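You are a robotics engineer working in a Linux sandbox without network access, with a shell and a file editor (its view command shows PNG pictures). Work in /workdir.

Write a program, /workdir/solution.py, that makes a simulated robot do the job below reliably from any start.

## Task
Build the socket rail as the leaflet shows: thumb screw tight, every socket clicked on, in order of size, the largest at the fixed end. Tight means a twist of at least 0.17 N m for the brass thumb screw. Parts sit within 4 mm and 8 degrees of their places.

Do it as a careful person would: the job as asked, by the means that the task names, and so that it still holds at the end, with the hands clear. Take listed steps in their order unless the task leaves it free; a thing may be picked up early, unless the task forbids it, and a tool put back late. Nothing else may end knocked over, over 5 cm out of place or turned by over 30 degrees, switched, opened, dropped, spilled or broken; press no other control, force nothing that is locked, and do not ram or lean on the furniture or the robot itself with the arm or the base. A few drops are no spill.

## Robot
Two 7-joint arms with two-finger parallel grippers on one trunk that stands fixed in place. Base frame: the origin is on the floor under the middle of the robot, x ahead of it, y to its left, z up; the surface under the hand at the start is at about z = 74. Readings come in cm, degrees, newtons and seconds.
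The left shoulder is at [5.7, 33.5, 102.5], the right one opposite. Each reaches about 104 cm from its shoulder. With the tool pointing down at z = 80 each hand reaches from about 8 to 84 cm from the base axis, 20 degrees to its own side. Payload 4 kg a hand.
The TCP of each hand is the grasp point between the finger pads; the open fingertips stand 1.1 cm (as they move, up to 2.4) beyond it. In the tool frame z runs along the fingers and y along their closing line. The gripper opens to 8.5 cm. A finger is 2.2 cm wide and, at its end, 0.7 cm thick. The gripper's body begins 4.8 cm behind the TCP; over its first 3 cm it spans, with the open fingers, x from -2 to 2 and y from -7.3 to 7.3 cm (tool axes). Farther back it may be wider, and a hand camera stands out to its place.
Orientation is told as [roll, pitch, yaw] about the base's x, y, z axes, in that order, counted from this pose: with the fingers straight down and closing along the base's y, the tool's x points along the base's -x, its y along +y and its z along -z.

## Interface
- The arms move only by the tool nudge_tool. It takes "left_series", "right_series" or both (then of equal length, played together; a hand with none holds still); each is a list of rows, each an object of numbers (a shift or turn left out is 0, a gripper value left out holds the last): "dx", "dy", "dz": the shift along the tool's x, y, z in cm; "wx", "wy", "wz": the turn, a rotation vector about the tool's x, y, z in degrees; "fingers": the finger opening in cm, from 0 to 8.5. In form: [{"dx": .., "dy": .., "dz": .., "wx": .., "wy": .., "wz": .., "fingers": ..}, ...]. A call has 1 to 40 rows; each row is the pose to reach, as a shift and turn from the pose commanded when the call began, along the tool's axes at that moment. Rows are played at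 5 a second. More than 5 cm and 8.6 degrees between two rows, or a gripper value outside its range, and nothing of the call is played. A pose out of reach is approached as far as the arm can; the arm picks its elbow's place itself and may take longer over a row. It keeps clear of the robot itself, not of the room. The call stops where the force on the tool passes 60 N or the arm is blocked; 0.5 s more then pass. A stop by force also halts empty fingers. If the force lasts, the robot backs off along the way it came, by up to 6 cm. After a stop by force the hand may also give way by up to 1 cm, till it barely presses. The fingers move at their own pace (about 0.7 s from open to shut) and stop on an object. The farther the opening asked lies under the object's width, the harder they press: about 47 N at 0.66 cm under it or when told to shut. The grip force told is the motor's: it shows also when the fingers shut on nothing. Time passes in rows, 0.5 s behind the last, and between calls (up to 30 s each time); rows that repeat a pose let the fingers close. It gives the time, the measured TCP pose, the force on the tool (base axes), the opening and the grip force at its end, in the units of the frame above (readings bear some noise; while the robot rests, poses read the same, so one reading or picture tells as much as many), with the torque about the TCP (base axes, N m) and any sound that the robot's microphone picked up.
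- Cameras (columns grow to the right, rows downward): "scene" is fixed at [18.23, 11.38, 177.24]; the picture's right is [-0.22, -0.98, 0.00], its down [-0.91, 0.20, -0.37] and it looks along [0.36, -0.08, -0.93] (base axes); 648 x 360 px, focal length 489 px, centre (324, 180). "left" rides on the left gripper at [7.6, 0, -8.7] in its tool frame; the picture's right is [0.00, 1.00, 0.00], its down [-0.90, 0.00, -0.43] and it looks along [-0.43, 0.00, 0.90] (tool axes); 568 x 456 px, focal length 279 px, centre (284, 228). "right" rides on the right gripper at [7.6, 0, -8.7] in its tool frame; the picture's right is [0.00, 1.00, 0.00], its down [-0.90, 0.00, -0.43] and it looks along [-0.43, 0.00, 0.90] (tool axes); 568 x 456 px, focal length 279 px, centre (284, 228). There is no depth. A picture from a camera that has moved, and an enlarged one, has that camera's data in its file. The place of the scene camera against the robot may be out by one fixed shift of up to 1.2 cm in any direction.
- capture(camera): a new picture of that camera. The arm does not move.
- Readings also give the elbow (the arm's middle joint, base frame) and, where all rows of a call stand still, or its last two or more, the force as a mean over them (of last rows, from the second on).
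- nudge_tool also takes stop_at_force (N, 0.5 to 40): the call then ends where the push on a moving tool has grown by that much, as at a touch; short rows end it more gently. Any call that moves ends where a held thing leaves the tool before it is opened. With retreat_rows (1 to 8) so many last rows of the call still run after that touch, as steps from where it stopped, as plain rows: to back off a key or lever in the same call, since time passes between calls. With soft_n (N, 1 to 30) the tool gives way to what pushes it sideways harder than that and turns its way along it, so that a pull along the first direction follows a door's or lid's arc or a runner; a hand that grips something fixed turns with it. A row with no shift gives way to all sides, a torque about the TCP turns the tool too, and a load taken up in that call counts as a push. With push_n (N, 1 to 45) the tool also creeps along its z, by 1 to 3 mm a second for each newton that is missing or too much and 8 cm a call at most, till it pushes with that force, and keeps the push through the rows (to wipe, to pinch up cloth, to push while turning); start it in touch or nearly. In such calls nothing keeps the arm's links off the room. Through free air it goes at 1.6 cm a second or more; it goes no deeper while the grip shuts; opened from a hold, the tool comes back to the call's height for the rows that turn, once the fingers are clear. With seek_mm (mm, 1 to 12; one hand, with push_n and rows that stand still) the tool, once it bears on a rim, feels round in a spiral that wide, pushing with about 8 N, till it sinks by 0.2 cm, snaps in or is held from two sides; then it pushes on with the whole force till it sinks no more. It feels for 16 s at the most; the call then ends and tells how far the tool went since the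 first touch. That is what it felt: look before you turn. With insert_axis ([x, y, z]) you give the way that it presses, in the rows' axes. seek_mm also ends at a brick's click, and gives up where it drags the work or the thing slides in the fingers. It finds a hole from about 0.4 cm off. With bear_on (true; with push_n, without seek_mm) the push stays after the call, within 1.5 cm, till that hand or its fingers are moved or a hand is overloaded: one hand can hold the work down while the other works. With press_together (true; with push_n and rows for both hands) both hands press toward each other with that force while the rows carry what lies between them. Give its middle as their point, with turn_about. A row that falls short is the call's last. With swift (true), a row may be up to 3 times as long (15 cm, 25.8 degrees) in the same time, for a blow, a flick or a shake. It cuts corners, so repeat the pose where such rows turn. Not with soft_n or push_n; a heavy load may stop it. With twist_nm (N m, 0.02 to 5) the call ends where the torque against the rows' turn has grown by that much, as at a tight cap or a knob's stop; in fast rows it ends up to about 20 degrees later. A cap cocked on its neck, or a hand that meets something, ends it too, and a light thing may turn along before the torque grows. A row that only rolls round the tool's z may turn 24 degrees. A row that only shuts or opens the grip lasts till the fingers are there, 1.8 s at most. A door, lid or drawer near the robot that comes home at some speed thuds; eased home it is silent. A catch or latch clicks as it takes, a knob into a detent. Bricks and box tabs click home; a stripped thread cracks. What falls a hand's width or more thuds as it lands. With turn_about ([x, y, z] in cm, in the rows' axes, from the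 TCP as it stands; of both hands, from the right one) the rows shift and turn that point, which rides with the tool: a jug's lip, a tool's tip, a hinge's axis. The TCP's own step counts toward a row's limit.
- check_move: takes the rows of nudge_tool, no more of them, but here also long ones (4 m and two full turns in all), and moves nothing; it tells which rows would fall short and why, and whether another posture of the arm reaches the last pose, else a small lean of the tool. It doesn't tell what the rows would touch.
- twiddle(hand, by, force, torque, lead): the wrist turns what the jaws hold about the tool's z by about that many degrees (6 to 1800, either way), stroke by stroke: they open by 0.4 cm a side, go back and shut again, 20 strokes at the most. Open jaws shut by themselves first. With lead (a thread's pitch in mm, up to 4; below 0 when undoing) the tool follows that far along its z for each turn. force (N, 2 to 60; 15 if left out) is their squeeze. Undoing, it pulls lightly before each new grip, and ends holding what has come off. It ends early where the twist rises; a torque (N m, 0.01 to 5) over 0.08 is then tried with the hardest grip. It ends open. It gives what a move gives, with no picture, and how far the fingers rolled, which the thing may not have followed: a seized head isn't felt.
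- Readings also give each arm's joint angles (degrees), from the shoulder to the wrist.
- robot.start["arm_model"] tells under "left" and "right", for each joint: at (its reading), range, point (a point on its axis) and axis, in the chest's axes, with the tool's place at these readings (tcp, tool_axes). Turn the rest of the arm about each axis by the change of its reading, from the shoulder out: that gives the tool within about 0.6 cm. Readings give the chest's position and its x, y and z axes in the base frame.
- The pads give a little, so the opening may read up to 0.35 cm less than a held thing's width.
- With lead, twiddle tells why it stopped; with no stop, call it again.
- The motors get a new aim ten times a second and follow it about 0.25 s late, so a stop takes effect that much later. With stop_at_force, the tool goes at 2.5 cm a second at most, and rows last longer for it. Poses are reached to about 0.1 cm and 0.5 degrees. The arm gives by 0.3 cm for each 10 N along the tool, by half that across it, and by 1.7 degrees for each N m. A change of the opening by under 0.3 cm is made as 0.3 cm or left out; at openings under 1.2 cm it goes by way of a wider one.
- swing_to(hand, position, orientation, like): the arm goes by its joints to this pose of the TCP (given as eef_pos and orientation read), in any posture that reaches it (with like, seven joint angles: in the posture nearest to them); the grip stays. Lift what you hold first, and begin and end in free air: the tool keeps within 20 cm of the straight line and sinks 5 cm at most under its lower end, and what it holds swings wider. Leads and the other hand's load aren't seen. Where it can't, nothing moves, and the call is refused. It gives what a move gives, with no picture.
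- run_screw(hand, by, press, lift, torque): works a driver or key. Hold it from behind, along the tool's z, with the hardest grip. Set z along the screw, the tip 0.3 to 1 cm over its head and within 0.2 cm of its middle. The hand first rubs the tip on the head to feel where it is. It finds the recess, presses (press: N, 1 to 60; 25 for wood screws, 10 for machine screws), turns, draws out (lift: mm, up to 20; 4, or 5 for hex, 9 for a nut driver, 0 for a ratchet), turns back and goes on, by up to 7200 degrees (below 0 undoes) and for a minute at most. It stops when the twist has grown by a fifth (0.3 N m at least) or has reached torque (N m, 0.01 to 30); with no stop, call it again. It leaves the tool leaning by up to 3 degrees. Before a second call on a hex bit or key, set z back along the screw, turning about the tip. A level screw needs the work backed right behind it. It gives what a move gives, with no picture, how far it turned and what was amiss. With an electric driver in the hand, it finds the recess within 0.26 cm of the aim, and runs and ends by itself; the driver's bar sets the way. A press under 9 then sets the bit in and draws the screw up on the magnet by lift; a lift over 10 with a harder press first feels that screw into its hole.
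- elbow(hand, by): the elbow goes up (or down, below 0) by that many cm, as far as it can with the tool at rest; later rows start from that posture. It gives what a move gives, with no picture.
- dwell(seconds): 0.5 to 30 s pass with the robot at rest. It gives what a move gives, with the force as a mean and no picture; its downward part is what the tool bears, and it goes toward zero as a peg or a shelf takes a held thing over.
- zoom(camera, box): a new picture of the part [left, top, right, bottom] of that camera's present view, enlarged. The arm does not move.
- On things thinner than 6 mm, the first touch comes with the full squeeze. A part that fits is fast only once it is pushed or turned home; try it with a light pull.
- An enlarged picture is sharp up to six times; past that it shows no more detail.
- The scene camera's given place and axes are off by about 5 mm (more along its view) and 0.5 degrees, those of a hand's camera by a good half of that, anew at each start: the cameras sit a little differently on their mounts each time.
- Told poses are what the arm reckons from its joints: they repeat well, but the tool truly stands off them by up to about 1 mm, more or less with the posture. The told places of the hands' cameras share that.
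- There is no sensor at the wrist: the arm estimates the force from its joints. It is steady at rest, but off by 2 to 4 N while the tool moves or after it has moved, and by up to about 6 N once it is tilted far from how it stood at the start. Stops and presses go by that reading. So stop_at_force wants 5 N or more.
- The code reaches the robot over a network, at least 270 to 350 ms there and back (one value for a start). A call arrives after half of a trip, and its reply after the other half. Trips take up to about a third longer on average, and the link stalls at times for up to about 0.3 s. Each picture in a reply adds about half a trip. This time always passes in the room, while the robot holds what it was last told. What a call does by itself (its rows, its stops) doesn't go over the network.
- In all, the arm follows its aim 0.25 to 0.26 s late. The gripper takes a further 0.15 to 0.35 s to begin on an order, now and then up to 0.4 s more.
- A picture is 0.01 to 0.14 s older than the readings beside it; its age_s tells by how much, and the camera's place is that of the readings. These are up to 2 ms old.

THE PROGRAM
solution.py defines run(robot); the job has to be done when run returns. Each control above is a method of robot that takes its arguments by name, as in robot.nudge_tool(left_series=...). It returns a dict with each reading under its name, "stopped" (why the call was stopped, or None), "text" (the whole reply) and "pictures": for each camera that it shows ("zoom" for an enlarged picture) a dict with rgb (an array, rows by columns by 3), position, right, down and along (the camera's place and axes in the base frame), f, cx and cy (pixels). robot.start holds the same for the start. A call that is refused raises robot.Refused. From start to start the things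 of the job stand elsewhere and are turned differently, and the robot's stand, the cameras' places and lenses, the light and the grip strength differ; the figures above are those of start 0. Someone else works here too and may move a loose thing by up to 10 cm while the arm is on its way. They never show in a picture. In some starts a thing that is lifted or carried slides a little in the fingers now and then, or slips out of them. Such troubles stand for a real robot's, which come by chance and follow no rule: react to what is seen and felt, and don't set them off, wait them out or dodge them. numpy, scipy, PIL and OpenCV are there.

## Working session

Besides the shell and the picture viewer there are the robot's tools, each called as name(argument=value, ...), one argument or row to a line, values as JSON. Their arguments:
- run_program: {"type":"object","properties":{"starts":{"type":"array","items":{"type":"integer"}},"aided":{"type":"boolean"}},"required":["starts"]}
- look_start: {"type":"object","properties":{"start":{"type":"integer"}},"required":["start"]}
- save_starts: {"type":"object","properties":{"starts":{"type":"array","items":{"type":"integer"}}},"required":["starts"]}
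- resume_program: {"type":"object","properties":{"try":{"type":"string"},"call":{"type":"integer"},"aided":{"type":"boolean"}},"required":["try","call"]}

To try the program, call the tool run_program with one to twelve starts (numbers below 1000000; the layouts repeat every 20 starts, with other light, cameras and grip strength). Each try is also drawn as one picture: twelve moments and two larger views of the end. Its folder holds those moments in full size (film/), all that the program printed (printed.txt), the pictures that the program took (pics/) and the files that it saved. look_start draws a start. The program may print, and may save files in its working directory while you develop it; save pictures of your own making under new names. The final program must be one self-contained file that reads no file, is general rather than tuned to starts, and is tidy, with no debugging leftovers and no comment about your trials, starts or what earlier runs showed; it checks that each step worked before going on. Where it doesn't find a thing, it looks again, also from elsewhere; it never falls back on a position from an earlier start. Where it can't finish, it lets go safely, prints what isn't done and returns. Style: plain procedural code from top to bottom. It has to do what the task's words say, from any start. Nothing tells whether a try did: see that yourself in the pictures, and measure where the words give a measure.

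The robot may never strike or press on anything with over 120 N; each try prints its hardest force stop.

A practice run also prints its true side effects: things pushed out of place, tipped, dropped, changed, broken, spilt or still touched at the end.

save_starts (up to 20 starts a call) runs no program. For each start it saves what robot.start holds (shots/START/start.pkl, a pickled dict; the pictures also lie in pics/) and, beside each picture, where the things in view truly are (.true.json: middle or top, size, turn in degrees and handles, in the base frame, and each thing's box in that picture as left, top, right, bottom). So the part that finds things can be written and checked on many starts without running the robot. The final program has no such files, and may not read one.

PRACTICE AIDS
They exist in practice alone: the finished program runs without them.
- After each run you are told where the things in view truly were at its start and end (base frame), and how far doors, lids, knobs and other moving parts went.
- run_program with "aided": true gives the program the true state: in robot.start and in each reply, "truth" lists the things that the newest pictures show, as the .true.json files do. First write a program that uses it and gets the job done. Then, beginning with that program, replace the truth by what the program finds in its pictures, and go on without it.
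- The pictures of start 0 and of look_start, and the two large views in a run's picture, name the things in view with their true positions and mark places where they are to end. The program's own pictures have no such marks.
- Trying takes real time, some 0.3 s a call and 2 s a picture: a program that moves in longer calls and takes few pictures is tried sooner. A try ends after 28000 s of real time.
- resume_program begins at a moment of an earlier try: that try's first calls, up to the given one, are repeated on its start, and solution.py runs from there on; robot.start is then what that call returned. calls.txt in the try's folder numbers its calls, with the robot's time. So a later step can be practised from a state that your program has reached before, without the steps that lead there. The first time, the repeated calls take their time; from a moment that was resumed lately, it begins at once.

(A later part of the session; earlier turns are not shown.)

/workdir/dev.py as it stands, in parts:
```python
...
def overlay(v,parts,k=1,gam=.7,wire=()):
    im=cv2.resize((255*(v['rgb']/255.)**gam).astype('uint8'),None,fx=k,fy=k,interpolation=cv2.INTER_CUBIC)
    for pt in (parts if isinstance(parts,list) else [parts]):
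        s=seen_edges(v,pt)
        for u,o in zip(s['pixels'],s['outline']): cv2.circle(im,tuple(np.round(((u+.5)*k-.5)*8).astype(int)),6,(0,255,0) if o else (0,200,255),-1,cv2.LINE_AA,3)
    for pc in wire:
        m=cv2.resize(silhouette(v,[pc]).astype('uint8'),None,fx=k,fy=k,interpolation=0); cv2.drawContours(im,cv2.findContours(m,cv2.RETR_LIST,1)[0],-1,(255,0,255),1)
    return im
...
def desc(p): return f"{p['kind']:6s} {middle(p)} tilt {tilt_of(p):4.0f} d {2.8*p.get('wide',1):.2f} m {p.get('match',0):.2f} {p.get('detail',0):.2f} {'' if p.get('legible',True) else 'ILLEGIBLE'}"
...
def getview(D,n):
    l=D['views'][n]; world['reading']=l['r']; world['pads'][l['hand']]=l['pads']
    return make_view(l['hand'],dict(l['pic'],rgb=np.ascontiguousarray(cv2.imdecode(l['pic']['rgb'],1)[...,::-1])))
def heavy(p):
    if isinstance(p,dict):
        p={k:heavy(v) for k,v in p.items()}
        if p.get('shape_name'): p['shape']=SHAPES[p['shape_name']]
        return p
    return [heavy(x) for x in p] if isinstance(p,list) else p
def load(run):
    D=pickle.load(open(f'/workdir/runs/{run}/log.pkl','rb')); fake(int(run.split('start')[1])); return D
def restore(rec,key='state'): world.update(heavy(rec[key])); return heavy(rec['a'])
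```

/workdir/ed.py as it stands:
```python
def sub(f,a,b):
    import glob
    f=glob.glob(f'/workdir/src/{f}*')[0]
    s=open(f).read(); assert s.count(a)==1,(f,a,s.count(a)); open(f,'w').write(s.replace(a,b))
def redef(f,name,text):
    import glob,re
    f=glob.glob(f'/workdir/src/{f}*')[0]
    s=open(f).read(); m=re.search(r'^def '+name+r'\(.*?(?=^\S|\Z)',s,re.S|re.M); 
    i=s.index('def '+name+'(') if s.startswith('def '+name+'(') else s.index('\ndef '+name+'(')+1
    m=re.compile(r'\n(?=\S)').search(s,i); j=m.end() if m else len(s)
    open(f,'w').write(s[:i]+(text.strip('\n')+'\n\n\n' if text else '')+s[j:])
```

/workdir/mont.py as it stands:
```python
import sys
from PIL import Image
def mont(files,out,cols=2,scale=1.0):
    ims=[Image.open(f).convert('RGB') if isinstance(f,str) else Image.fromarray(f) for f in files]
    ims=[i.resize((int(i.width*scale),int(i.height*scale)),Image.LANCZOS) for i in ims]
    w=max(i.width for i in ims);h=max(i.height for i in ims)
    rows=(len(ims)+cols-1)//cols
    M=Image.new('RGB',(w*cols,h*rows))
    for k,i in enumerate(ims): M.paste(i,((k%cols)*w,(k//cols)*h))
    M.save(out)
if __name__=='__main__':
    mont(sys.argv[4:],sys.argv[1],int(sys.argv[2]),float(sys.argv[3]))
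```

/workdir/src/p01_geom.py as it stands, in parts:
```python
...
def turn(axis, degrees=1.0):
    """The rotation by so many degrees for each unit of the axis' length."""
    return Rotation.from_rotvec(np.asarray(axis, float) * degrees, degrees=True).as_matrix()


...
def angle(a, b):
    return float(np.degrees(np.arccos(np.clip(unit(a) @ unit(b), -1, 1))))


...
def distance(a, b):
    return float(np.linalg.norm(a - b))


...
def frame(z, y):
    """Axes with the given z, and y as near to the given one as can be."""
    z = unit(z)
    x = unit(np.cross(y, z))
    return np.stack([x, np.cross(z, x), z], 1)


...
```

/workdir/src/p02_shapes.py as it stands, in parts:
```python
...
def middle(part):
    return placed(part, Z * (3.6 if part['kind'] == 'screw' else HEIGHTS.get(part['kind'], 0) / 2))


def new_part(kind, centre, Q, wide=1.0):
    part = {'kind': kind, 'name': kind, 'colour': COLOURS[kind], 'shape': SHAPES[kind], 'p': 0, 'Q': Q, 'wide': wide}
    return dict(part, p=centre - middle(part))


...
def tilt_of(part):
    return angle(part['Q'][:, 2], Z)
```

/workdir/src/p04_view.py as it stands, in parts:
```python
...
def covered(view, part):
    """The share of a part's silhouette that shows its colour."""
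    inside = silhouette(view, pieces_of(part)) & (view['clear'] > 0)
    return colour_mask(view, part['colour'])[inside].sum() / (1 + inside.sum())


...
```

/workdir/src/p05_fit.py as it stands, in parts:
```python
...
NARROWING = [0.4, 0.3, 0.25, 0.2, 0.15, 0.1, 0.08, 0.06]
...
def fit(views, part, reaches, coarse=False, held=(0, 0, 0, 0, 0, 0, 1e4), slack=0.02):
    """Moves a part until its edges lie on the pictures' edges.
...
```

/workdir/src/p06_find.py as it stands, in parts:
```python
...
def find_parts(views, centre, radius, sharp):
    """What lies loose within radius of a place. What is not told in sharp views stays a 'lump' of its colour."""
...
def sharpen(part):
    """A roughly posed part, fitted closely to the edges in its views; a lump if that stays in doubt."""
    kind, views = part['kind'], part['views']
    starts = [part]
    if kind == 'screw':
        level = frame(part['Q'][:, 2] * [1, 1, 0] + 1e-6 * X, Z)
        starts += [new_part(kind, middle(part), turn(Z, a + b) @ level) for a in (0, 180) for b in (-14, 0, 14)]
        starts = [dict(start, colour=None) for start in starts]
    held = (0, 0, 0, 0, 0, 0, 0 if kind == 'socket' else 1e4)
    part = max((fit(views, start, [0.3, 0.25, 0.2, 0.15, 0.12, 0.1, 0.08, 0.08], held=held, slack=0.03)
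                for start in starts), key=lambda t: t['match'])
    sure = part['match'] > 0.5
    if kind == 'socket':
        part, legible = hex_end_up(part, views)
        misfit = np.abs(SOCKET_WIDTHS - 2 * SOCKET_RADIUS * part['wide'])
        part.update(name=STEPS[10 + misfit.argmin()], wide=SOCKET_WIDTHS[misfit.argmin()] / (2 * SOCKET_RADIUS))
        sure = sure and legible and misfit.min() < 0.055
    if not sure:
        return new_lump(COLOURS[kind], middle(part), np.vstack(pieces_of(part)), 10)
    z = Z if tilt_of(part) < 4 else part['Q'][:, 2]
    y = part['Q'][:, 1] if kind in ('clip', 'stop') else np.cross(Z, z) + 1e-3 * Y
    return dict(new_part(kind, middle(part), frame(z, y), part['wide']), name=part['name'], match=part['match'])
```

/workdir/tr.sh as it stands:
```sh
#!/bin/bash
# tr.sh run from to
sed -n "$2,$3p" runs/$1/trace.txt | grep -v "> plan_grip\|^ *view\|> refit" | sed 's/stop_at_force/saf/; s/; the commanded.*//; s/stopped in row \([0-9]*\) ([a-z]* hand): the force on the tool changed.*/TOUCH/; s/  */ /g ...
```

```bash
cd /workdir && ./tr.sh 016_start53 565 800 150 | grep -v "^ *#.* w 8.[45]" | head -90; echo ....; ./tr.sh 016_start53 893 935 160
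```

```text
 = <screw [57.46 -29. 76.56] t90 m0.70/0.00>
 = <screw [0.1 0. 2.06] t150 m0.70/0.00 right w2.44 o3.7 c1.6> 0.1s
 > grasp #458 <screw [57.46 -29. 76.56] t90 m0.70/0.00> <screw [0.1 0. 2.06] t150 m0.70/0.00 right w2.44 o3.7 c1.6>
 = <screw [57.51 -29.06 76.56] t90 m0.77/0.62> [0.05 -0.06 -0.]
 #462 r [58.36 -30.64 84.03] [-0.3 60.1 -60.7] F [0.4 0.9 2.7] Mz 0.14 w 3.76
 #463 r {'saf': 8} [58.37 -30.62 80.48] [-0.3 60.2 -60.7] F [-0.2 0.2 3.1] Mz 0.04 w 3.76
 #464 r {'saf': 8} [58.46 -30.65 77.46] [0.7 60.2 -59.8] F [-0.7 0.6 3.5] Mz 0.01 w 3.76
 #465 r [58.46 -30.63 77.47] [0.7 60.1 -59.8] F [-0.4 0.5 4.5] Mz 0.03 w 2.44
 #466 r [58.46 -30.64 80.95] [0.5 60.1 -59.9] F [-0.4 1. 1.8] Mz -0.09 w 2.44
 #469 SETBACK the screw slipped out of the fingers {} [-8. -11.5 0.5 121.5 0. 69.8 53.5] [0.1 38.9 -3.6 97.7 -20.4 40.3 87.2]
 #469 dwell r [56.11 -22.6 82.76] [-0.1 16. -105.3] F [-0.9 0. -0.8] Mz 0.14 w 0.0
 #469 SETBACK the screw slipped out of the fingers {'position': array([55. , -15.7, 86.4]), 'like': array([18.3, 61.4, 0. , 43.1, -1.7, 105.4, -3.3])}
 !! the screw slipped out of the fingers
> make_safe #469
 #470 r [56.11 -22.61 82.76] [-0.1 16. -105.3] F [-0.9 0. -0.7] Mz 0.14 w 0.79
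 #471 r {'saf': 20} [56.07 -22.63 89.29] [0. 16. -105.3] F [-0.3 -0.3 1.] Mz -0.01 w 0.79
> look_at #471 [56.29 -21.94 76.7]
 =
> take_stock #478
 > survey #496 [{} {} {}]
 > look_at #496 [79.47 -25.26 75.88]
 = <lump [79.49 -25.13 75.44] t0 m0.00/0.00>
 > look_at #504 [79.49 -25.13 75.44]
 = <lump [79.37 -25.09 75.53] t0 m0.00/0.00>
 > survey #552 [{} {} {}]
 > look_at #552 [79.52 -25.24 75.79]
 = <lump [79.45 -25.13 75.5] t0 m0.00/0.00>
 > look_at #560 [79.45 -25.13 75.5]
 = <lump [79.39 -25.11 75.51] t0 m0.00/0.00>
 > look_at #567 [70.96 7.25 77.68]
 = <socket 22 [70.84 7.21 77.22] t0 m0.82/0.00>
 > look_at #575 [61.13 3.66 77.28]
 = <socket 13 [61.1 3.99 76.39] t90 m0.83/0.00>
 > look_at #581 [59.77 16.08 77.21]
 = <socket 19 [60.41 16.09 76.75] t91 m0.85/0.00>
 > look_at #588 [67.91 17.71 77.06]
 = <socket 15 [67.61 17.26 76.53] t90 m0.83/0.00>
 > look_at #594 [63.46 24.4 77.7]
 = <socket 24 [63.59 24.4 77.22] t0 m0.83/0.00>
 > look_at #600 [69.46 26.03 77.01]
 = <socket 10 [69.51 25.7 76.4] t90 m0.81/0.00> <lump [72.56 30.95 77.55] t0 m0.00/0.00>
 > look_at #606 [72.56 30.95 77.55]
 = <socket 21 [73.18 31.71 76.83] t91 m0.74/0.00>
 > look_at #613 [59.47 32.45 76.82]
 = <socket 17 [59.4 31.79 76.63] t90 m0.81/0.00>
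> mount_screw #619 screw
 !! the screw is not to be found
> make_safe #619
> look_at #619 [56.29 -21.94 76.7]
 =
> take_stock #626
 > look_at #626 [79.39 -25.11 75.51]
 = <lump [79.44 -25.2 75.56] t0 m0.00/0.00>
 > look_at #635 [79.44 -25.2 75.56]
 = <lump [79.56 -25.18 75.37] t0 m0.00/0.00>
 > survey #662 [{} {} {}]
 > look_at #662 [79.44 -25.26 75.84]
 = <lump [79.47 -25.05 75.5] t0 m0.00/0.00>
 > look_at #670 [79.47 -25.05 75.5]
 = <screw [79.37 -25.11 75.59] t109 m0.62/0.00>
> mount_screw #678 screw
 = None 0.1s
 > make_handy #678 <screw [79.37 -25.11 75.59] t109 m0.62/0.00> right
 = <screw [-0.3 1.4 1.69] t90 m0.62/0.00 right w4.40 o5.7 c5.0> 0.2s
 > grasp #678 <screw [79.37 -25.11 75.59] t109 m0.62/0.00> <screw [-0.3 1.4 1.69] t90 m0.62/0.00 right w4.40 o5.7 c5.0>
 = <screw [79.4 -25.16 75.59] t109 m0.58/0.68> [0.03 -0.05 -0.]
 #681 r [79.9 -26.77 83.3] [-34.7 55.1 -142.5] F [-2.5 0.8 3.4] Mz -0.34 w 5.69
 #682 r {'saf': 8} [78.88 -26.33 79.94] [-33.6 54.9 -141.7] F [-2.3 0.9 3.7] Mz -0.16 w 5.69
 #683 r {'saf': 8} [78.01 -26.02 77.06] [-34.5 55.2 -142.9] F [-2.6 0.9 2.5] Mz -0.29 w 5.69
 #684 r [78. -26.03 77.03] [-34.5 55.1 -142.9] F [-2.6 0.8 2.4] Mz -0.29 w 4.44
 #685 r [79.07 -26.52 80.39] [-34.4 55. -142.7] F [-2.9 1.2 2.4] Mz -0.39 w 4.44
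 > set_down #685 {tilt 90}
 #690 r {'saf': 8} [67.66 -26.1 79.1] [0. -0.1 179.9] F [-0.4 -1.3 -0.1] Mz 0.07 w 4.44
 #691 r {'saf': 6} [67.84 -26.09 78.33] [0.1 -0.1 179.9] F [-3.1 -1.5 4.] Mz 0.1 w 4.44
 #692 r [67.84 -26.09 78.32] [0.1 -0.1 179.9] F [-1.2 -1.4 0.1] Mz 0.12 w 5.71
 #693 r {'saf': 20} [67.78 -26.1 84.57] [0. 0. 179.9] F [-1.3 -0.9 -0.8] Mz -0.11 w 5.71
 > look_at #693 [67.5 -27.5 76.47]
 = <screw [67.41 -27.55 76.56] t90 m0.74/0.00>
 = <screw [0.1 -0. 2.06] t150 m0.74/0.00 right w2.44 o3.7 c1.5> 0.1s
 > grasp #701 <screw [67.41 -27.55 76.56] t90 m0.74/0.00> <screw [0.1 -0. 2.06] t150 m0.74/0.00 right w2.44 o3.7 c1.5>
 = <screw [67.43 -27.6 76.56] t90 m0.69/0.53> [0.02 -0.05 0.]
 #705 r [67.47 -29.41 84.07] [-0.1 59.9 -89.8] F [-2.7 0.8 2.1] Mz -0.43 w 3.79
 #706 r {'saf': 8} [67.37 -29.39 80.45] [-0.1 60. -89.8] F [-0.9 0.9 3.8] Mz 0.01 w 3.79
 #707 r {'saf': 8} [67.45 -29.52 77.59] [0.2 59.5 -89.6] F [-1.9 1.4 3.3] Mz -0.24 w 3.79
 #708 r [67.48 -29.43 77.58] [0.2 59.5 -89.6] F [-1.6 0.8 3.7] Mz -0.22 w 2.44
 #709 r [67.45 -29.45 81.06] [0.1 59.5 -89.6] F [-1.2 0.1 0.] Mz -0.14 w 2.44
 = held <screw [-0.03 -0. 2.13] t149 m0.75/0.71 right w2.44 o3.7 c1.5> [1.83 -0. 5.21] axis [-0.52 -0. -0.86] was [1.84 -0. 5.22] [-0.5 0. -0.87]
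 #714 r {'saf': 10} [55.03 -16.47 84.84] [0.2 -30.8 149.8] F [0. -0.8 0.3] Mz 0.11 w 2.44
 #715 r {'saf': 15} [55.13 -16.54 83.88] [-0.4 -31.3 150.1] F [0.1 0.3 0.9] Mz 0.08 w 2.44
 #716 r {'push_n': 8, 'seek_mm': 4} [55.13 -16.42 81.32] [0. -31.8 146.9] F [-0.5 -4.7 7.7] Mz -0.26 w 2.44 the right tool went since the first touch:
....
 > make_handy #817 <socket 21 [73.18 31.71 76.83] t91 m0.74/0.00> left
 = <socket 21 [-0.35 0. 1.64] t120 m0.74/0.00 left w3.08 o4.4 c1.1> 0.2s
 > grasp #817 <socket 21 [73.18 31.71 76.83] t91 m0.74/0.00> <socket 21 [-0.35 0. 1.64] t120 m0.74/0.00 left w3.08 o4.4 c1.1>
 = <socket 21 [73.25 31.76 76.83] t91 m0.76/0.21> [0.07 0.04 0.]
 #820 l [72.99 32.82 84.58] [-0.3 -30.7 -82.1] F [0.4 -1.2 -1.1] Mz 0.23 w 4.44
 #821 l {'saf': 8} [73.13 32.86 81.03] [0.1 -31. -82.3] F [2.3 -1.5 0.8] Mz -0.03 w 4.44
 #822 l {'saf': 8} [73.06 32.9 78.11] [0.4 -30.6 -82.5] F [0.7 -1.8 0.8] Mz 0.09 w 4.44
 #823 l [73.05 32.91 78.13] [0.4 -30.6 -82.5] F [0.7 -1.6 1.5] Mz 0.07 w 3.08
 #824 l [73.15 32.94 81.61] [0.4 -30.5 -82.5] F [0.9 -2.5 -3.2] Mz -0.09 w 3.08
 > set_down #824 {tilt 0}
 #830 l {'saf': 8} [50.33 36.87 78.15] [-0.6 59.8 -120.7] F [0.7 3.7 -1.3] Mz 0.18 w 3.08
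 #831 l {'saf': 6} [50.3 36.89 78.17] [-0.5 59.9 -120.7] F [0.3 1.8 0.5] Mz 0.22 w 3.08 TOUCH
 !! something is in the way of the socket 21
 !! something is in the way of the socket 21
 !! something is in the way of the socket 21
> make_safe #831
 #832 l {'saf': 20} [50.31 36.88 82.17] [0.2 60.1 -120.] F [1.8 1.4 -3.9] Mz 0.43 w 3.08
 > set_down #832 {tilt 0}
 #834 l {'saf': 8} [50.34 36.91 78.18] [-0.1 60.1 -119.7] F [0.6 4. 2.7] Mz 0.11 w 3.08
 #835 l {'saf': 6} [50.33 36.86 78.18] [-0.1 60.1 -119.9] F [0.4 2. 0.5] Mz 0.3 w 3.08 TOUCH
 !! something is in the way of the socket 21
 #836 l {'saf': 6} [50.33 36.84 78.18] [0. 60.1 -119.8] F [-0.5 1.9 0.5] Mz 0.14 w 3.08 TOUCH
 #837 l [50.33 36.84 78.19] [0. 59.7 -119.8] F [0.6 2.7 -0.5] Mz 0.11 w 3.89
 #838 l {'saf': 20} [50.29 36.88 84.65] [0. 59.6 -119.7] F [-0.3 2.9 -3.5] Mz -0.11 w 3.89
> look_at #838 [51. 38. 75.96]
 #839 l [50.3 36.87 84.63] [0. 59.7 -119.8] F [-0.3 2.9 -3.5] Mz -0.1 w 8.52
 = <socket 21 [50.88 37.78 75.97] t0 m0.83/0.00>
> take_stock #845
> mount_socket #845 socket 21
 = <socket 21 [0. 0. 2.84] t180 m0.83/0.00 left w3.08 o4.4 c-0.3> 0.1s
 > grasp #845 <socket 21 [50.88 37.78 75.97] t0 m0.83/0.00> <socket 21 [0. 0. 2.84] t180 m0.83/0.00 left w3.08 o4.4 c-0.3>
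 = <socket 21 [50.86 37.77 75.97] t0 m0.86/0.21> [-0.02 -0.01 0.]
 #848 l [50.85 37.8 85.33] [0. -0.1 179.9] F [0.7 -0.6 -1.7] Mz 0.14 w 4.39
 #849 l {'saf': 8} [50.88 37.69 81.76] [0.1 -0.2 179.9] F [1.4 -0.6 0.9] Mz 0.1 w 4.39
```

```bash
cd /workdir && cat > t31.py <<'E'
exec(open('dev.py').read())
D=load('016_start53'); ims=[]
for r in D['notes']:
    if r['f']=='look_at' and distance(r['a'][0][:2],np.array([79.4,-25.1]))<2:
        a=restore(r); V=[getview(D,k) for k in range(r['v0'],r['v1'])]
        F=find_parts(V,a[0],7,True); row=[]
        for p in F:
            if p['kind']=='lump': print(r['n'],'lump',p['colour'],p['p']); continue
            s=sharpen(p); print(r['n'],len(V),desc(p),p['Q'][:,2],'->',s['kind'],'%.2f'%s.get('match',0),s['Q'][:,2])
        sc=[p for p in F if p['kind']=='screw']
        ims.append(np.hstack([overlay(v,sc,1,.7)[128:328,160:410] for v in (V+V)[:3]]))
cv2.imwrite('o.png',np.vstack(ims)[...,::-1])
E
python3 t31.py
```

```text
496 3 screw  [ 79.53 -25.11  75.35] tilt   81 d 2.80 m 0.62 0.00  [0.14 0.98 0.15] -> lump 0.00 [0. 0. 1.]
504 3 screw  [ 79.4  -25.08  75.51] tilt   70 d 2.80 m 0.65 0.00  [0.24 0.9  0.35] -> lump 0.00 [0. 0. 1.]
552 3 screw  [ 79.4  -25.08  75.48] tilt   77 d 2.80 m 0.63 0.00  [-0.19  0.96  0.22] -> lump 0.00 [0. 0. 1.]
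560 3 screw  [ 79.44 -25.19  75.41] tilt  100 d 2.80 m 0.65 0.00  [ 0.84 -0.52 -0.17] -> lump 0.00 [0. 0. 1.]
626 3 screw  [ 79.41 -25.2   75.46] tilt  109 d 2.80 m 0.63 0.00  [ 0.84 -0.44 -0.32] -> screw 0.64 [ 0.87 -0.37 -0.32]
635 3 screw  [ 79.51 -25.11  75.41] tilt   67 d 2.80 m 0.69 0.00  [0.19 0.9  0.4 ] -> lump 0.00 [0. 0. 1.]
662 3 screw  [ 79.39 -25.08  75.46] tilt   78 d 2.80 m 0.63 0.00  [-0.05  0.98  0.2 ] -> lump 0.00 [0. 0. 1.]
670 3 screw  [ 79.42 -25.17  75.34] tilt  107 d 2.80 m 0.65 0.00  [ 0.83 -0.47 -0.29] -> lump 0.00 [0. 0. 1.]
```

View /workdir/o.png

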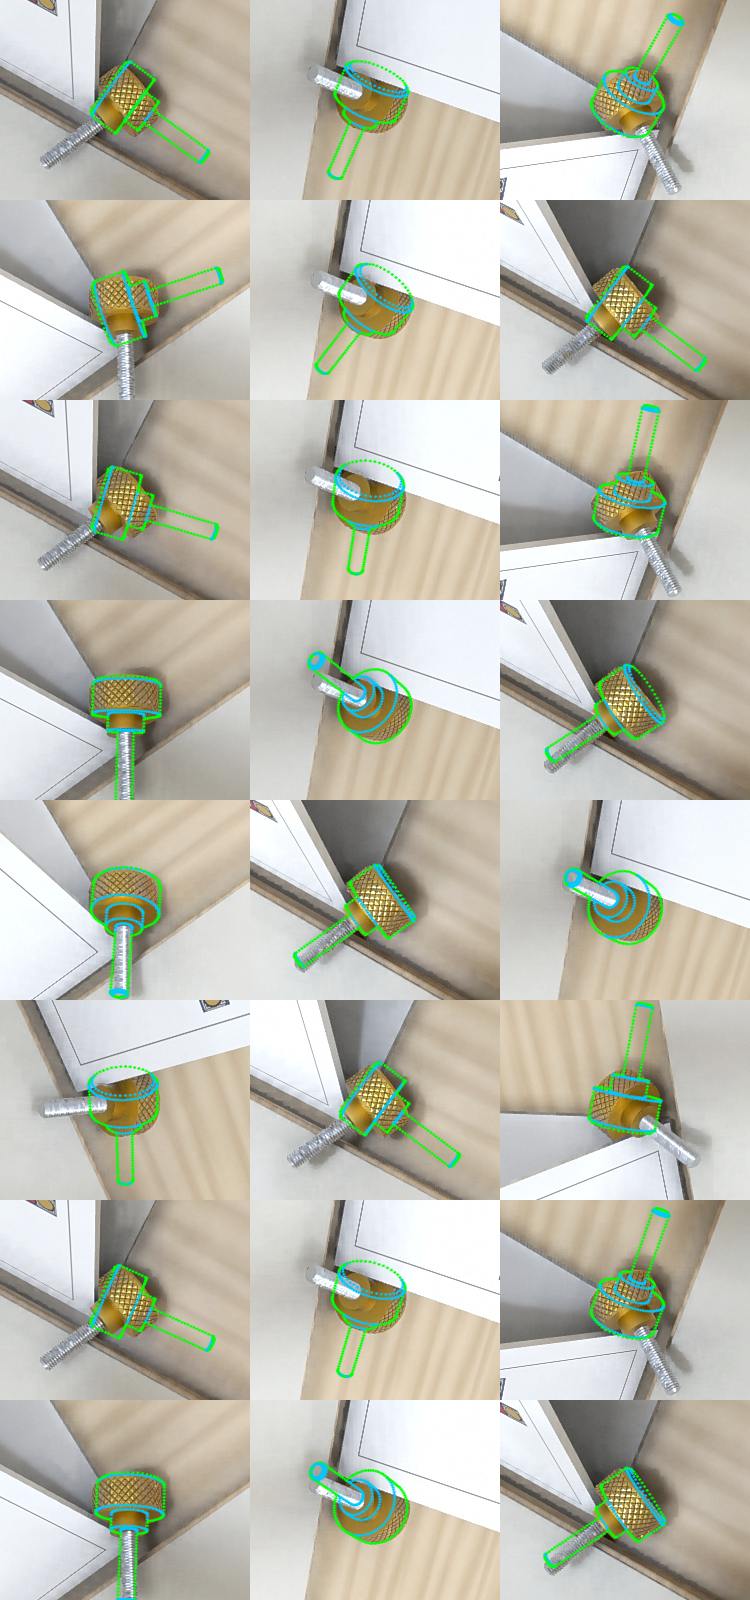

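```bash
cd /workdir && cat > e_fix7.py <<'E'
from ed import *
sub('p06','''    starts = [part]
    if kind == 'screw':
        level = frame(part['Q'][:, 2] * [1, 1, 0] + 1e-6 * X, Z)
        starts += [new_part(kind, middle(part), turn(Z, a + b) @ level) for a in (0, 180) for b in (-14, 0, 14)]
        starts = [dict(start, colour=None) for start in starts]
    held = (0, 0, 0, 0, 0, 0, 0 if kind == 'socket' else 1e4)
''','''    starts = [part]
    held = (0, 0, 0, 0, 0, 0, 0 if kind == 'socket' else 1e4)
    if kind == 'screw':
        turns = [turn(Z, a) @ turn(Y, b) for a in range(0, 360, 12) for b in (70, 90, 110)] + [np.eye(3), turn(Y, 180)]
        starts = [dict(new_part(kind, middle(part), Q), colour=None) for Q in turns + [part['Q']]]
        starts = sorted((fit(views, start, [0.4, 0.3, 0.25, 0.2], held=held) for start in starts), key=lambda t: -t['match'])[:8]
''')
E
python3 e_fix7.py; cat > t32.py <<'E'
exec(open('dev.py').read())
for run in sys.argv[1:]:
  D=load(run)
  for r in D['notes']:
    if r['f']=='look_at' and 'after' in r:
        old=[p for p in heavy(r['after'])['parts'] if p['colour']=='brass' and distance(middle(p)[:2],r['a'][0][:2])<4]
        if not old: continue
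        a=restore(r); V=[getview(D,k) for k in range(r['v0'],r['v1'])]
        F=[p for p in find_parts(V,a[0],7,True) if p['kind']=='screw']
        for p in F:
            t=time.time(); s=sharpen(p); o=old[0]
            print(run,r['n'],o['kind'],'%.2f'%o.get('match',0),'->',s['kind'],'%.2f'%s.get('match',0),'dp %.2f ang %.0f tilt %.0f'%(distance(middle(s),middle(o)),angle(s['Q'][:,2],o['Q'][:,2]),tilt_of(s)),s['Q'][:,2],'%.1fs'%(time.time()-t))
E
python3 t32.py 016_start53 016_start47 016_start48 016_start49 016_start54 016_start55 016_start56 016_start57 016_start58 016_start43 016_start46 016_start41 014_start22 014_start24 014_start25 014_start39
```

```text
016_start53 450 screw 0.70 -> screw 0.69 dp 0.00 ang 0 tilt 90 [ 0.49 -0.87 -0.  ] 1.8s
016_start53 496 lump 0.00 -> screw 0.59 dp 0.19 ang 109 tilt 109 [ 0.87 -0.37 -0.32] 1.8s
016_start53 504 lump 0.00 -> screw 0.64 dp 0.06 ang 109 tilt 109 [ 0.87 -0.37 -0.32] 1.7s
016_start53 552 lump 0.00 -> screw 0.59 dp 0.13 ang 109 tilt 109 [ 0.87 -0.38 -0.32] 1.8s
016_start53 560 lump 0.00 -> screw 0.63 dp 0.09 ang 109 tilt 109 [ 0.87 -0.37 -0.32] 1.8s
016_start53 626 lump 0.00 -> screw 0.64 dp 0.14 ang 109 tilt 109 [ 0.87 -0.37 -0.32] 1.8s
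016_start53 635 lump 0.00 -> screw 0.56 dp 0.28 ang 108 tilt 108 [ 0.87 -0.38 -0.32] 1.6s
016_start53 662 lump 0.00 -> screw 0.60 dp 0.15 ang 109 tilt 109 [ 0.87 -0.37 -0.32] 1.7s
016_start53 670 screw 0.62 -> screw 0.62 dp 0.00 ang 0 tilt 109 [ 0.87 -0.37 -0.32] 1.7s
016_start53 693 screw 0.74 -> screw 0.73 dp 0.00 ang 0 tilt 90 [ 0.01 -1.    0.  ] 1.7s
016_start47 39 screw 0.75 -> screw 0.75 dp 0.00 ang 0 tilt 90 [ 0.07  1.   -0.01] 1.7s
016_start48 38 screw 0.75 -> screw 0.74 dp 0.00 ang 0 tilt 90 [ 0.72  0.69 -0.  ] 1.7s
016_start48 482 screw 0.69 -> screw 0.69 dp 0.00 ang 0 tilt 90 [-0.   -1.    0.01] 1.7s
016_start49 78 screw 0.69 -> screw 0.69 dp 0.00 ang 0 tilt 90 [-1.    0.02 -0.  ] 1.8s
016_start49 428 screw 0.65 -> screw 0.64 dp 0.00 ang 0 tilt 90 [-1.    0.02 -0.  ] 1.7s
016_start49 448 screw 0.72 -> screw 0.71 dp 0.00 ang 0 tilt 90 [-0.49 -0.87 -0.  ] 1.7s
016_start54 147 screw 0.63 -> screw 0.65 dp 0.01 ang 0 tilt 90 [ 0.74  0.67 -0.  ] 1.7s
016_start55 38 screw 0.67 -> screw 0.66 dp 0.00 ang 0 tilt 73 [-0.96  0.07  0.29] 1.7s
016_start55 441 screw 0.69 -> screw 0.69 dp 0.00 ang 0 tilt 90 [-0.49 -0.87 -0.  ] 1.7s
016_start56 38 screw 0.74 -> screw 0.73 dp 0.00 ang 0 tilt 90 [-0.26  0.97 -0.01] 1.7s
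016_start57 74 screw 0.74 -> screw 0.74 dp 0.00 ang 0 tilt 90 [ 0.75 -0.66 -0.  ] 1.8s
016_start58 38 screw 0.64 -> screw 0.64 dp 0.00 ang 0 tilt 90 [-0.99 -0.15  0.  ] 2.1s
016_start58 507 screw 0.63 -> screw 0.62 dp 0.01 ang 0 tilt 90 [-0.86 -0.51 -0.  ] 2.0s
016_start58 515 screw 0.65 -> screw 0.63 dp 0.00 ang 0 tilt 90 [-0.86 -0.51 -0.  ] 1.9s
016_start43 437 screw 0.73 -> screw 0.73 dp 0.00 ang 0 tilt 90 [0.51 0.86 0.  ] 1.7s
016_start46 38 screw 0.66 -> screw 0.66 dp 0.00 ang 0 tilt 90 [-0.69  0.73 -0.  ] 1.7s
016_start46 444 screw 0.65 -> screw 0.65 dp 0.01 ang 0 tilt 90 [-0.87 -0.5  -0.  ] 1.7s
016_start41 133 screw 0.58 -> screw 0.72 dp 0.03 ang 2 tilt 90 [-1.    0.01 -0.  ] 1.7s
016_start41 420 screw 0.63 -> screw 0.63 dp 0.00 ang 0 tilt 91 [-1.    0.01 -0.01] 1.7s
016_start41 440 screw 0.76 -> screw 0.76 dp 0.00 ang 0 tilt 90 [-0.5  -0.87 -0.  ] 1.7s
014_start22 38 screw 0.51 -> screw 0.50 dp 0.00 ang 0 tilt 90 [-0.55 -0.84 -0.  ] 1.7s
014_start22 431 screw 0.51 -> screw 0.69 dp 0.01 ang 2 tilt 73 [-0.48 -0.83  0.29] 1.7s
014_start22 438 screw 0.69 -> screw 0.68 dp 0.00 ang 0 tilt 73 [-0.48 -0.83  0.29] 1.8s
014_start24 141 screw 0.67 -> screw 0.66 dp 0.00 ang 0 tilt 90 [ 0.58 -0.81 -0.  ] 1.8s
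014_start24 478 screw 0.70 -> screw 0.69 dp 0.00 ang 0 tilt 90 [ 0.87 -0.5   0.  ] 1.7s
014_start24 485 screw 0.69 -> screw 0.69 dp 0.00 ang 0 tilt 90 [ 0.87 -0.5  -0.  ] 1.8s
014_start25 45 screw 0.70 -> screw 0.70 dp 0.00 ang 0 tilt 90 [ 0.51 -0.86 -0.  ] 1.7s
014_start25 479 screw 0.69 -> screw 0.69 dp 0.00 ang 0 tilt 90 [-0.05 -1.   -0.  ] 1.8s
014_start39 70 screw 0.71 -> screw 0.70 dp 0.00 ang 0 tilt 90 [ 1.   -0.06 -0.  ] 1.8s
014_start39 525 screw 0.73 -> screw 0.73 dp 0.00 ang 0 tilt 90 [-0. -1. -0.] 1.9s
```

```bash
cd /workdir && ./tr.sh 016_start49 520 560 170; echo; ./tr.sh 016_start41 518 545 170; echo; ./tr.sh 016_start46 322 352 170; cat > t33.py <<'E'
exec(open('dev.py').read())
ims=[]
for run in sys.argv[1:]:
  D=load(run); out=[]
  for r in D['notes']:
    if r['f']=='refit':
        a=restore(r); pt=a[1]
        if r.get('r') is None:
            v=getview(D,r['v0']); held = (0.01, 0.01, 0.3, 1e3, 1e3, 0.01 if pt['kind'] != 'socket' else 1e3, 1e4)
            S=[fit([v], dict(pt,colour=c), NARROWING, held=held, slack=0.001) for c in (pt['colour'],None)]
            print(run,r['n'],pt['name'],len(a),['%.2f/%.2f'%(s['match'],distance(middle(s),middle(pt))) for s in S],'cover %.2f'%covered(v,pt))
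            ims.append(overlay(v,pt,1,.7))
        else: out.append((r['r']['match'],pt['name']))
  print(run,'lowest',['%.2f %s'%x for x in sorted(out)[:4]])
ims+= [ims[0]*0]*(-len(ims)%3)
cv2.imwrite('o.png',cv2.resize(np.vstack([np.hstack(ims[i:i+3]) for i in range(0,len(ims),3)]),None,fx=.7,fy=.7,interpolation=cv2.INTER_AREA)[...,::-1])
E
python3 t33.py 016_start53 016_start47 016_start48 016_start49 016_start54 016_start55 016_start56 016_start57 016_start58 016_start43 016_start46 016_start41
```

```text
 = None 0.1s
 > make_handy #426 <screw [47.59 -38.83 76.52] t90 m0.69/0.00> right
 = <screw [0.2 -0. 1.49] t90 m0.69/0.00 right w2.44 o3.7 c-0.6> 0.2s
 > grasp #426 <screw [47.59 -38.83 76.52] t90 m0.69/0.00> <screw [0.2 -0. 1.49] t90 m0.69/0.00 right w2.44 o3.7 c-0.6>
 = None None
 !! the screw is not where it was
 !! the screw is not where it was
 !! the screw is not where it was
> make_safe #428
> look_at #428 [47.59 -38.83 76.52]
 = <screw [47.56 -38.59 76.55] t90 m0.65/0.00>
> take_stock #434
> mount_screw #434 screw
 = None 0.1s
 > make_handy #434 <screw [47.56 -38.59 76.55] t90 m0.65/0.00> right
 = <screw [0.2 0. 1.49] t90 m0.65/0.00 right w2.44 o3.7 c-0.6> 0.2s
 > grasp #434 <screw [47.56 -38.59 76.55] t90 m0.65/0.00> <screw [0.2 0. 1.49] t90 m0.65/0.00 right w2.44 o3.7 c-0.6>
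 = <screw [47.58 -38.58 76.55] t90 m0.62/0.55> [0.01 -0. -0.]
 #437 r [47.37 -38.61 84.57] [0. 0.1 178.7] F [3.1 0.5 1.5] Mz 0.05 w 3.72
 #438 r {'saf': 8} [47.32 -38.57 81.05] [0. 0. 178.7] F [1.6 0.2 1.] Mz 0.3 w 3.72
 #439 r {'saf': 8} [47.42 -38.58 78.05] [0. 0. 178.7] F [2.2 -0.1 0.9] Mz 0.13 w 3.72
 #440 r [47.43 -38.59 78.08] [0. 0. 178.7] F [2.1 -0.3 1.3] Mz 0.14 w 2.44
 #441 r [47.42 -38.56 81.53] [0. 0.1 178.7] F [3.1 0.2 -1.8] Mz 0.06 w 2.44
 > set_down #441 {tilt 90}
 #444 r {'saf': 8} [45.39 -44.12 77.7] [0. 0.1 -120.2] F [3. -0.5 0.2] Mz 0.19 w 2.44
 #445 r {'saf': 6} [45.46 -44.15 76.87] [0.1 0.1 -119.7] F [1.3 -0.2 1.1] Mz 0.31 w 2.44 TOUCH
 #446 r [45.45 -44.13 76.94] [0.1 0.1 -119.7] F [1.5 0.1 -0.6] Mz 0.25 w 2.44
 #447 r [45.41 -44.12 76.93] [0.1 0.1 -119.7] F [1.6 -0.2 -0.7] Mz 0.14 w 3.8
 #448 r {'saf': 20} [45.46 -44.13 83.45] [0.1 0.1 -119.7] F [1.4 0.2 -1.7] Mz -0.06 w 3.8
 > look_at #448 [45.5 -44. 75.22]
 #449 r [45.45 -44.13 83.44] [0.1 0.1 -119.7] F [1.5 0.2 -1.5] Mz -0.06 w 8.52

 > make_handy #418 <screw [48.73 -36.31 76.51] t88 m0.58/0.00> right
 = <screw [0.2 0. 1.49] t90 m0.58/0.00 right w2.44 o3.7 c-0.6> 0.2s
 > grasp #418 <screw [48.73 -36.31 76.51] t88 m0.58/0.00> <screw [0.2 0. 1.49] t90 m0.58/0.00 right w2.44 o3.7 c-0.6>
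 = None None
 !! the screw is not where it was
 !! the screw is not where it was
 !! the screw is not where it was
> make_safe #420
> look_at #420 [48.73 -36.31 76.51]
 = <screw [48.77 -36.08 76.51] t90 m0.63/0.00>
> take_stock #427
> mount_screw #427 screw
 = None 0.1s
 > make_handy #427 <screw [48.77 -36.08 76.51] t90 m0.63/0.00> right
 = <screw [0.2 -0. 1.49] t90 m0.63/0.00 right w2.44 o3.7 c-0.6> 0.2s
 > grasp #427 <screw [48.77 -36.08 76.51] t90 m0.63/0.00> <screw [0.2 -0. 1.49] t90 m0.63/0.00 right w2.44 o3.7 c-0.6>
 = <screw [48.75 -36.05 76.51] t90 m0.59/0.48> [-0.02 0.01 0.]
 #430 r [48.6 -36.05 84.56] [-0.2 0.3 179.5] F [1.1 -0.9 -0.8] Mz -0.03 w 3.75

 = <clip [-0. -0. 2.53] t180 m0.62/0.00 right w1.24 o2.5 c0.0> 0.1s
 > grasp #278 <clip [69.91 -46.32 75.71] t19 m0.62/0.00> <clip [-0. -0. 2.53] t180 m0.62/0.00 right w1.24 o2.5 c0.0>
 = None None
 !! the clip is not where it was
 !! the clip is not where it was
> make_safe #280
> look_at #280 [69.91 -46.32 75.71]
 = <clip [69.94 -46.71 75.29] t0 m0.71/0.00>
> take_stock #287
> mount_runner #287 clip
 = <clip [-0. -0. 2.53] t180 m0.71/0.00 right w1.24 o2.5 c-0.2> 0.1s
 = <clip [-0.9 -0. 2.45] t150 m0.78/0.00 right w1.24 o2.5 c0.6> 0.1s
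 = <clip [-0.76 0. 2.51] t165 m0.82/0.00 right w1.24 o2.5 c0.4> 0.1s
 = <clip [-1.02 -0. 2.35] t135 m0.72/0.00 right w1.24 o2.5 c0.8> 0.1s
 > grasp #287 <clip [69.94 -46.71 75.29] t0 m0.71/0.00> <clip [-0. -0. 2.53] t180 m0.71/0.00 right w1.24 o2.5 c-0.2>
 = <clip [69.93 -46.7 75.29] t0 m0.67/0.49> [-0.01 0.02 0.]
 #290 r [69.93 -46.76 84.32] [-0.1 -0.1 90.3] F [-0.2 0.1 1.5] Mz -0.05 w 2.48
 #291 r {'saf': 8} [69.93 -46.64 80.82] [-0.1 -0.1 90.2] F [-1. 1.1 2.9] Mz 0.0 w 2.48
 #292 r {'saf': 8} [69.92 -46.68 77.84] [0.3 -0.1 89.7] F [-0.8 0.3 2.4] Mz 0.07 w 2.48
016_start53 lowest ['0.47 socket 10', '0.48 socket 19', '0.54 clip', '0.57 clip']
016_start47 lowest ['0.46 socket 15', '0.47 socket 22', '0.47 socket 17', '0.48 socket 21']
016_start48 lowest ['0.49 socket 10', '0.53 screw', '0.54 socket 19', '0.57 socket 15']
016_start49 427 screw 2 ['0.38/0.24', '0.44/0.23'] cover 0.62
016_start49 lowest ['0.51 socket 15', '0.53 socket 17', '0.53 socket 10', '0.55 socket 19']
016_start54 lowest ['0.31 socket 10', '0.48 socket 21', '0.51 clip', '0.55 socket 13']
016_start55 lowest ['0.47 socket 10', '0.51 socket 17', '0.56 socket 17', '0.57 socket 19']
016_start56 lowest ['0.47 socket 10', '0.52 socket 17', '0.53 socket 13', '0.55 clip']
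016_start57 lowest ['0.45 socket 10', '0.48 socket 19', '0.52 socket 17', '0.55 socket 15']
016_start58 lowest ['0.45 socket 17', '0.47 socket 22', '0.48 socket 10', '0.51 socket 19']
016_start43 lowest ['0.49 socket 10', '0.50 socket 21', '0.51 screw', '0.56 stop']
016_start46 279 clip 2 ['0.24/0.18', '0.34/0.19'] cover 0.78
016_start46 lowest ['0.49 socket 22', '0.50 socket 10', '0.53 clip', '0.54 socket 19']
016_start41 419 screw 2 ['0.30/0.24', '0.43/0.25'] cover 0.61
016_start41 lowest ['0.47 socket 10', '0.50 clip', '0.50 socket 15', '0.52 socket 19']
```

View /workdir/o.png

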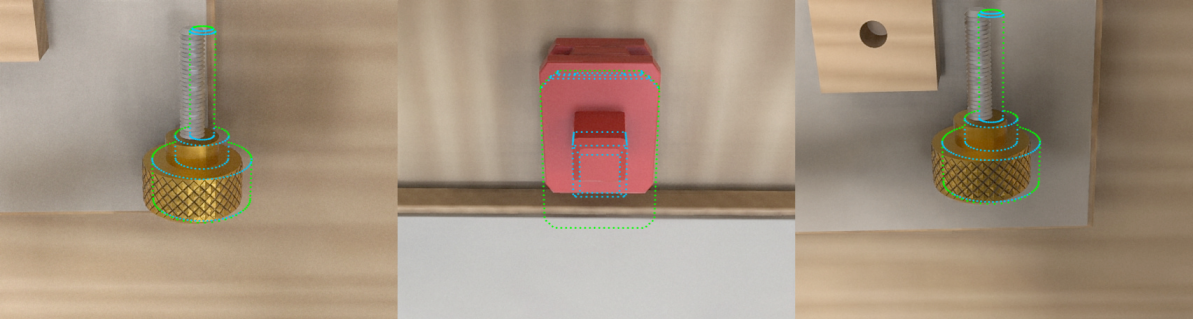

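```bash
cd /workdir && cat > t34.py <<'E'
import re,glob,sys,numpy as np
np.set_printoptions(precision=2,suppress=True)
num=lambda s:np.array(s.split(),float)
rows=[];tries=[];turns=[]
for f in sorted(glob.glob('runs/%s_*/trace.txt'%sys.argv[1])):
    L=open(f).read().split('\n')
    for i,l in enumerate(L):
        if '> set_on_stud' in l:
            j=i+1; n=0
            while j<len(L) and '> press_rim' not in L[j] and '!!' not in L[j]:
                n+='> refit_held' in L[j]; j+=1
            tries.append(n)
        if '> press_rim' in l:
            j=i+1; S=[]; base=None
            while '> confirm' not in L[j] and '!!' not in L[j]:
                m=re.search(r'nudge (.) (\{.*?\})? ?\[(.*?)\] \[(.*?)\] F \[(.*?)\]',L[j])
                if m:
                    p,o,F=num(m[3]),num(m[4]),num(m[5])
                    if 'push_n' in L[j]: S.append((int(re.search(r"push_n': (\d+)",L[j])[1]),p,o,F,'snap' in L[j]))
                    elif not S: base=(p,o,F)
                    h=m[1]
                j+=1
            inw=np.array([5.7,33.5 if h=='l' else -33.5,0])-base[0]*[1,1,0]; r=np.linalg.norm(inw); inw/=r; ac=np.cross([0,0,1],inw)*(1 if h=='l' else -1)
            for f_,p,o,F,sn in S:
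                if not sn: rows.append((h=='l',r,f_,F@inw,F@ac,(p-base[0])@inw,base[2]@inw,base[2]@ac,S[-1][0]))
R=np.array(rows)
print('tries',np.bincount(tries))
for h in (1,0):
    for f in (10,15,20,25,30,35):
        m=(R[:,0]==h)&(R[:,2]==f)
        if m.any(): print('lr'[1-h],f,m.sum(),'mean',R[m,3:8].mean(0),'sd',R[m,3:8].std(0))
m=R[:,2]==20
print(np.corrcoef(R[m][:,[1,3,4,8]].T))
E
python3 t34.py 016
```

```text
tries [ 0 92  3  2]
l 10 73 mean [ 1.1  -0.45  0.01  0.18 -0.45] sd [1.22 0.99 0.03 1.13 0.95]
l 15 71 mean [ 1.91 -0.55  0.01  0.17 -0.49] sd [1.33 0.93 0.04 1.14 0.93]
l 20 54 mean [ 2.67 -0.7   0.01  0.14 -0.46] sd [1.3  0.93 0.04 1.21 0.9 ]
l 25 31 mean [ 3.42 -0.68  0.01  0.04 -0.48] sd [1.23 0.98 0.04 1.23 0.83]
l 30 7 mean [ 3.91 -0.34 -0.   -0.02 -0.26] sd [1.22 0.6  0.04 1.06 0.72]
l 35 2 mean [ 4.64 -0.1   0.03  0.76 -0.09] sd [0.23 0.86 0.06 0.43 0.41]
r 10 23 mean [1.59 0.21 0.02 0.41 0.04] sd [1.16 1.17 0.03 1.33 1.25]
r 15 23 mean [2.36 0.2  0.02 0.41 0.04] sd [1.58 1.09 0.04 1.33 1.25]
r 20 17 mean [ 2.69  0.05  0.03  0.06 -0.11] sd [1.29 1.23 0.05 1.12 1.31]
r 25 13 mean [ 3.64  0.27  0.02 -0.05  0.02] sd [1.14 0.96 0.06 1.13 1.22]
r 30 3 mean [4.12 0.43 0.01 0.81 0.31] sd [0.05 0.34 0.02 0.91 0.66]
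r 35 2 mean [4.41 1.24 0.02 1.17 0.56] sd [0.67 0.77 0.04 0.92 0.68]
[[ 1.    0.1  -0.26 -0.03]
 [ 0.1   1.    0.11 -0.04]
 [-0.26  0.11  1.    0.15]
 [-0.03 -0.04  0.15  1.  ]]
```

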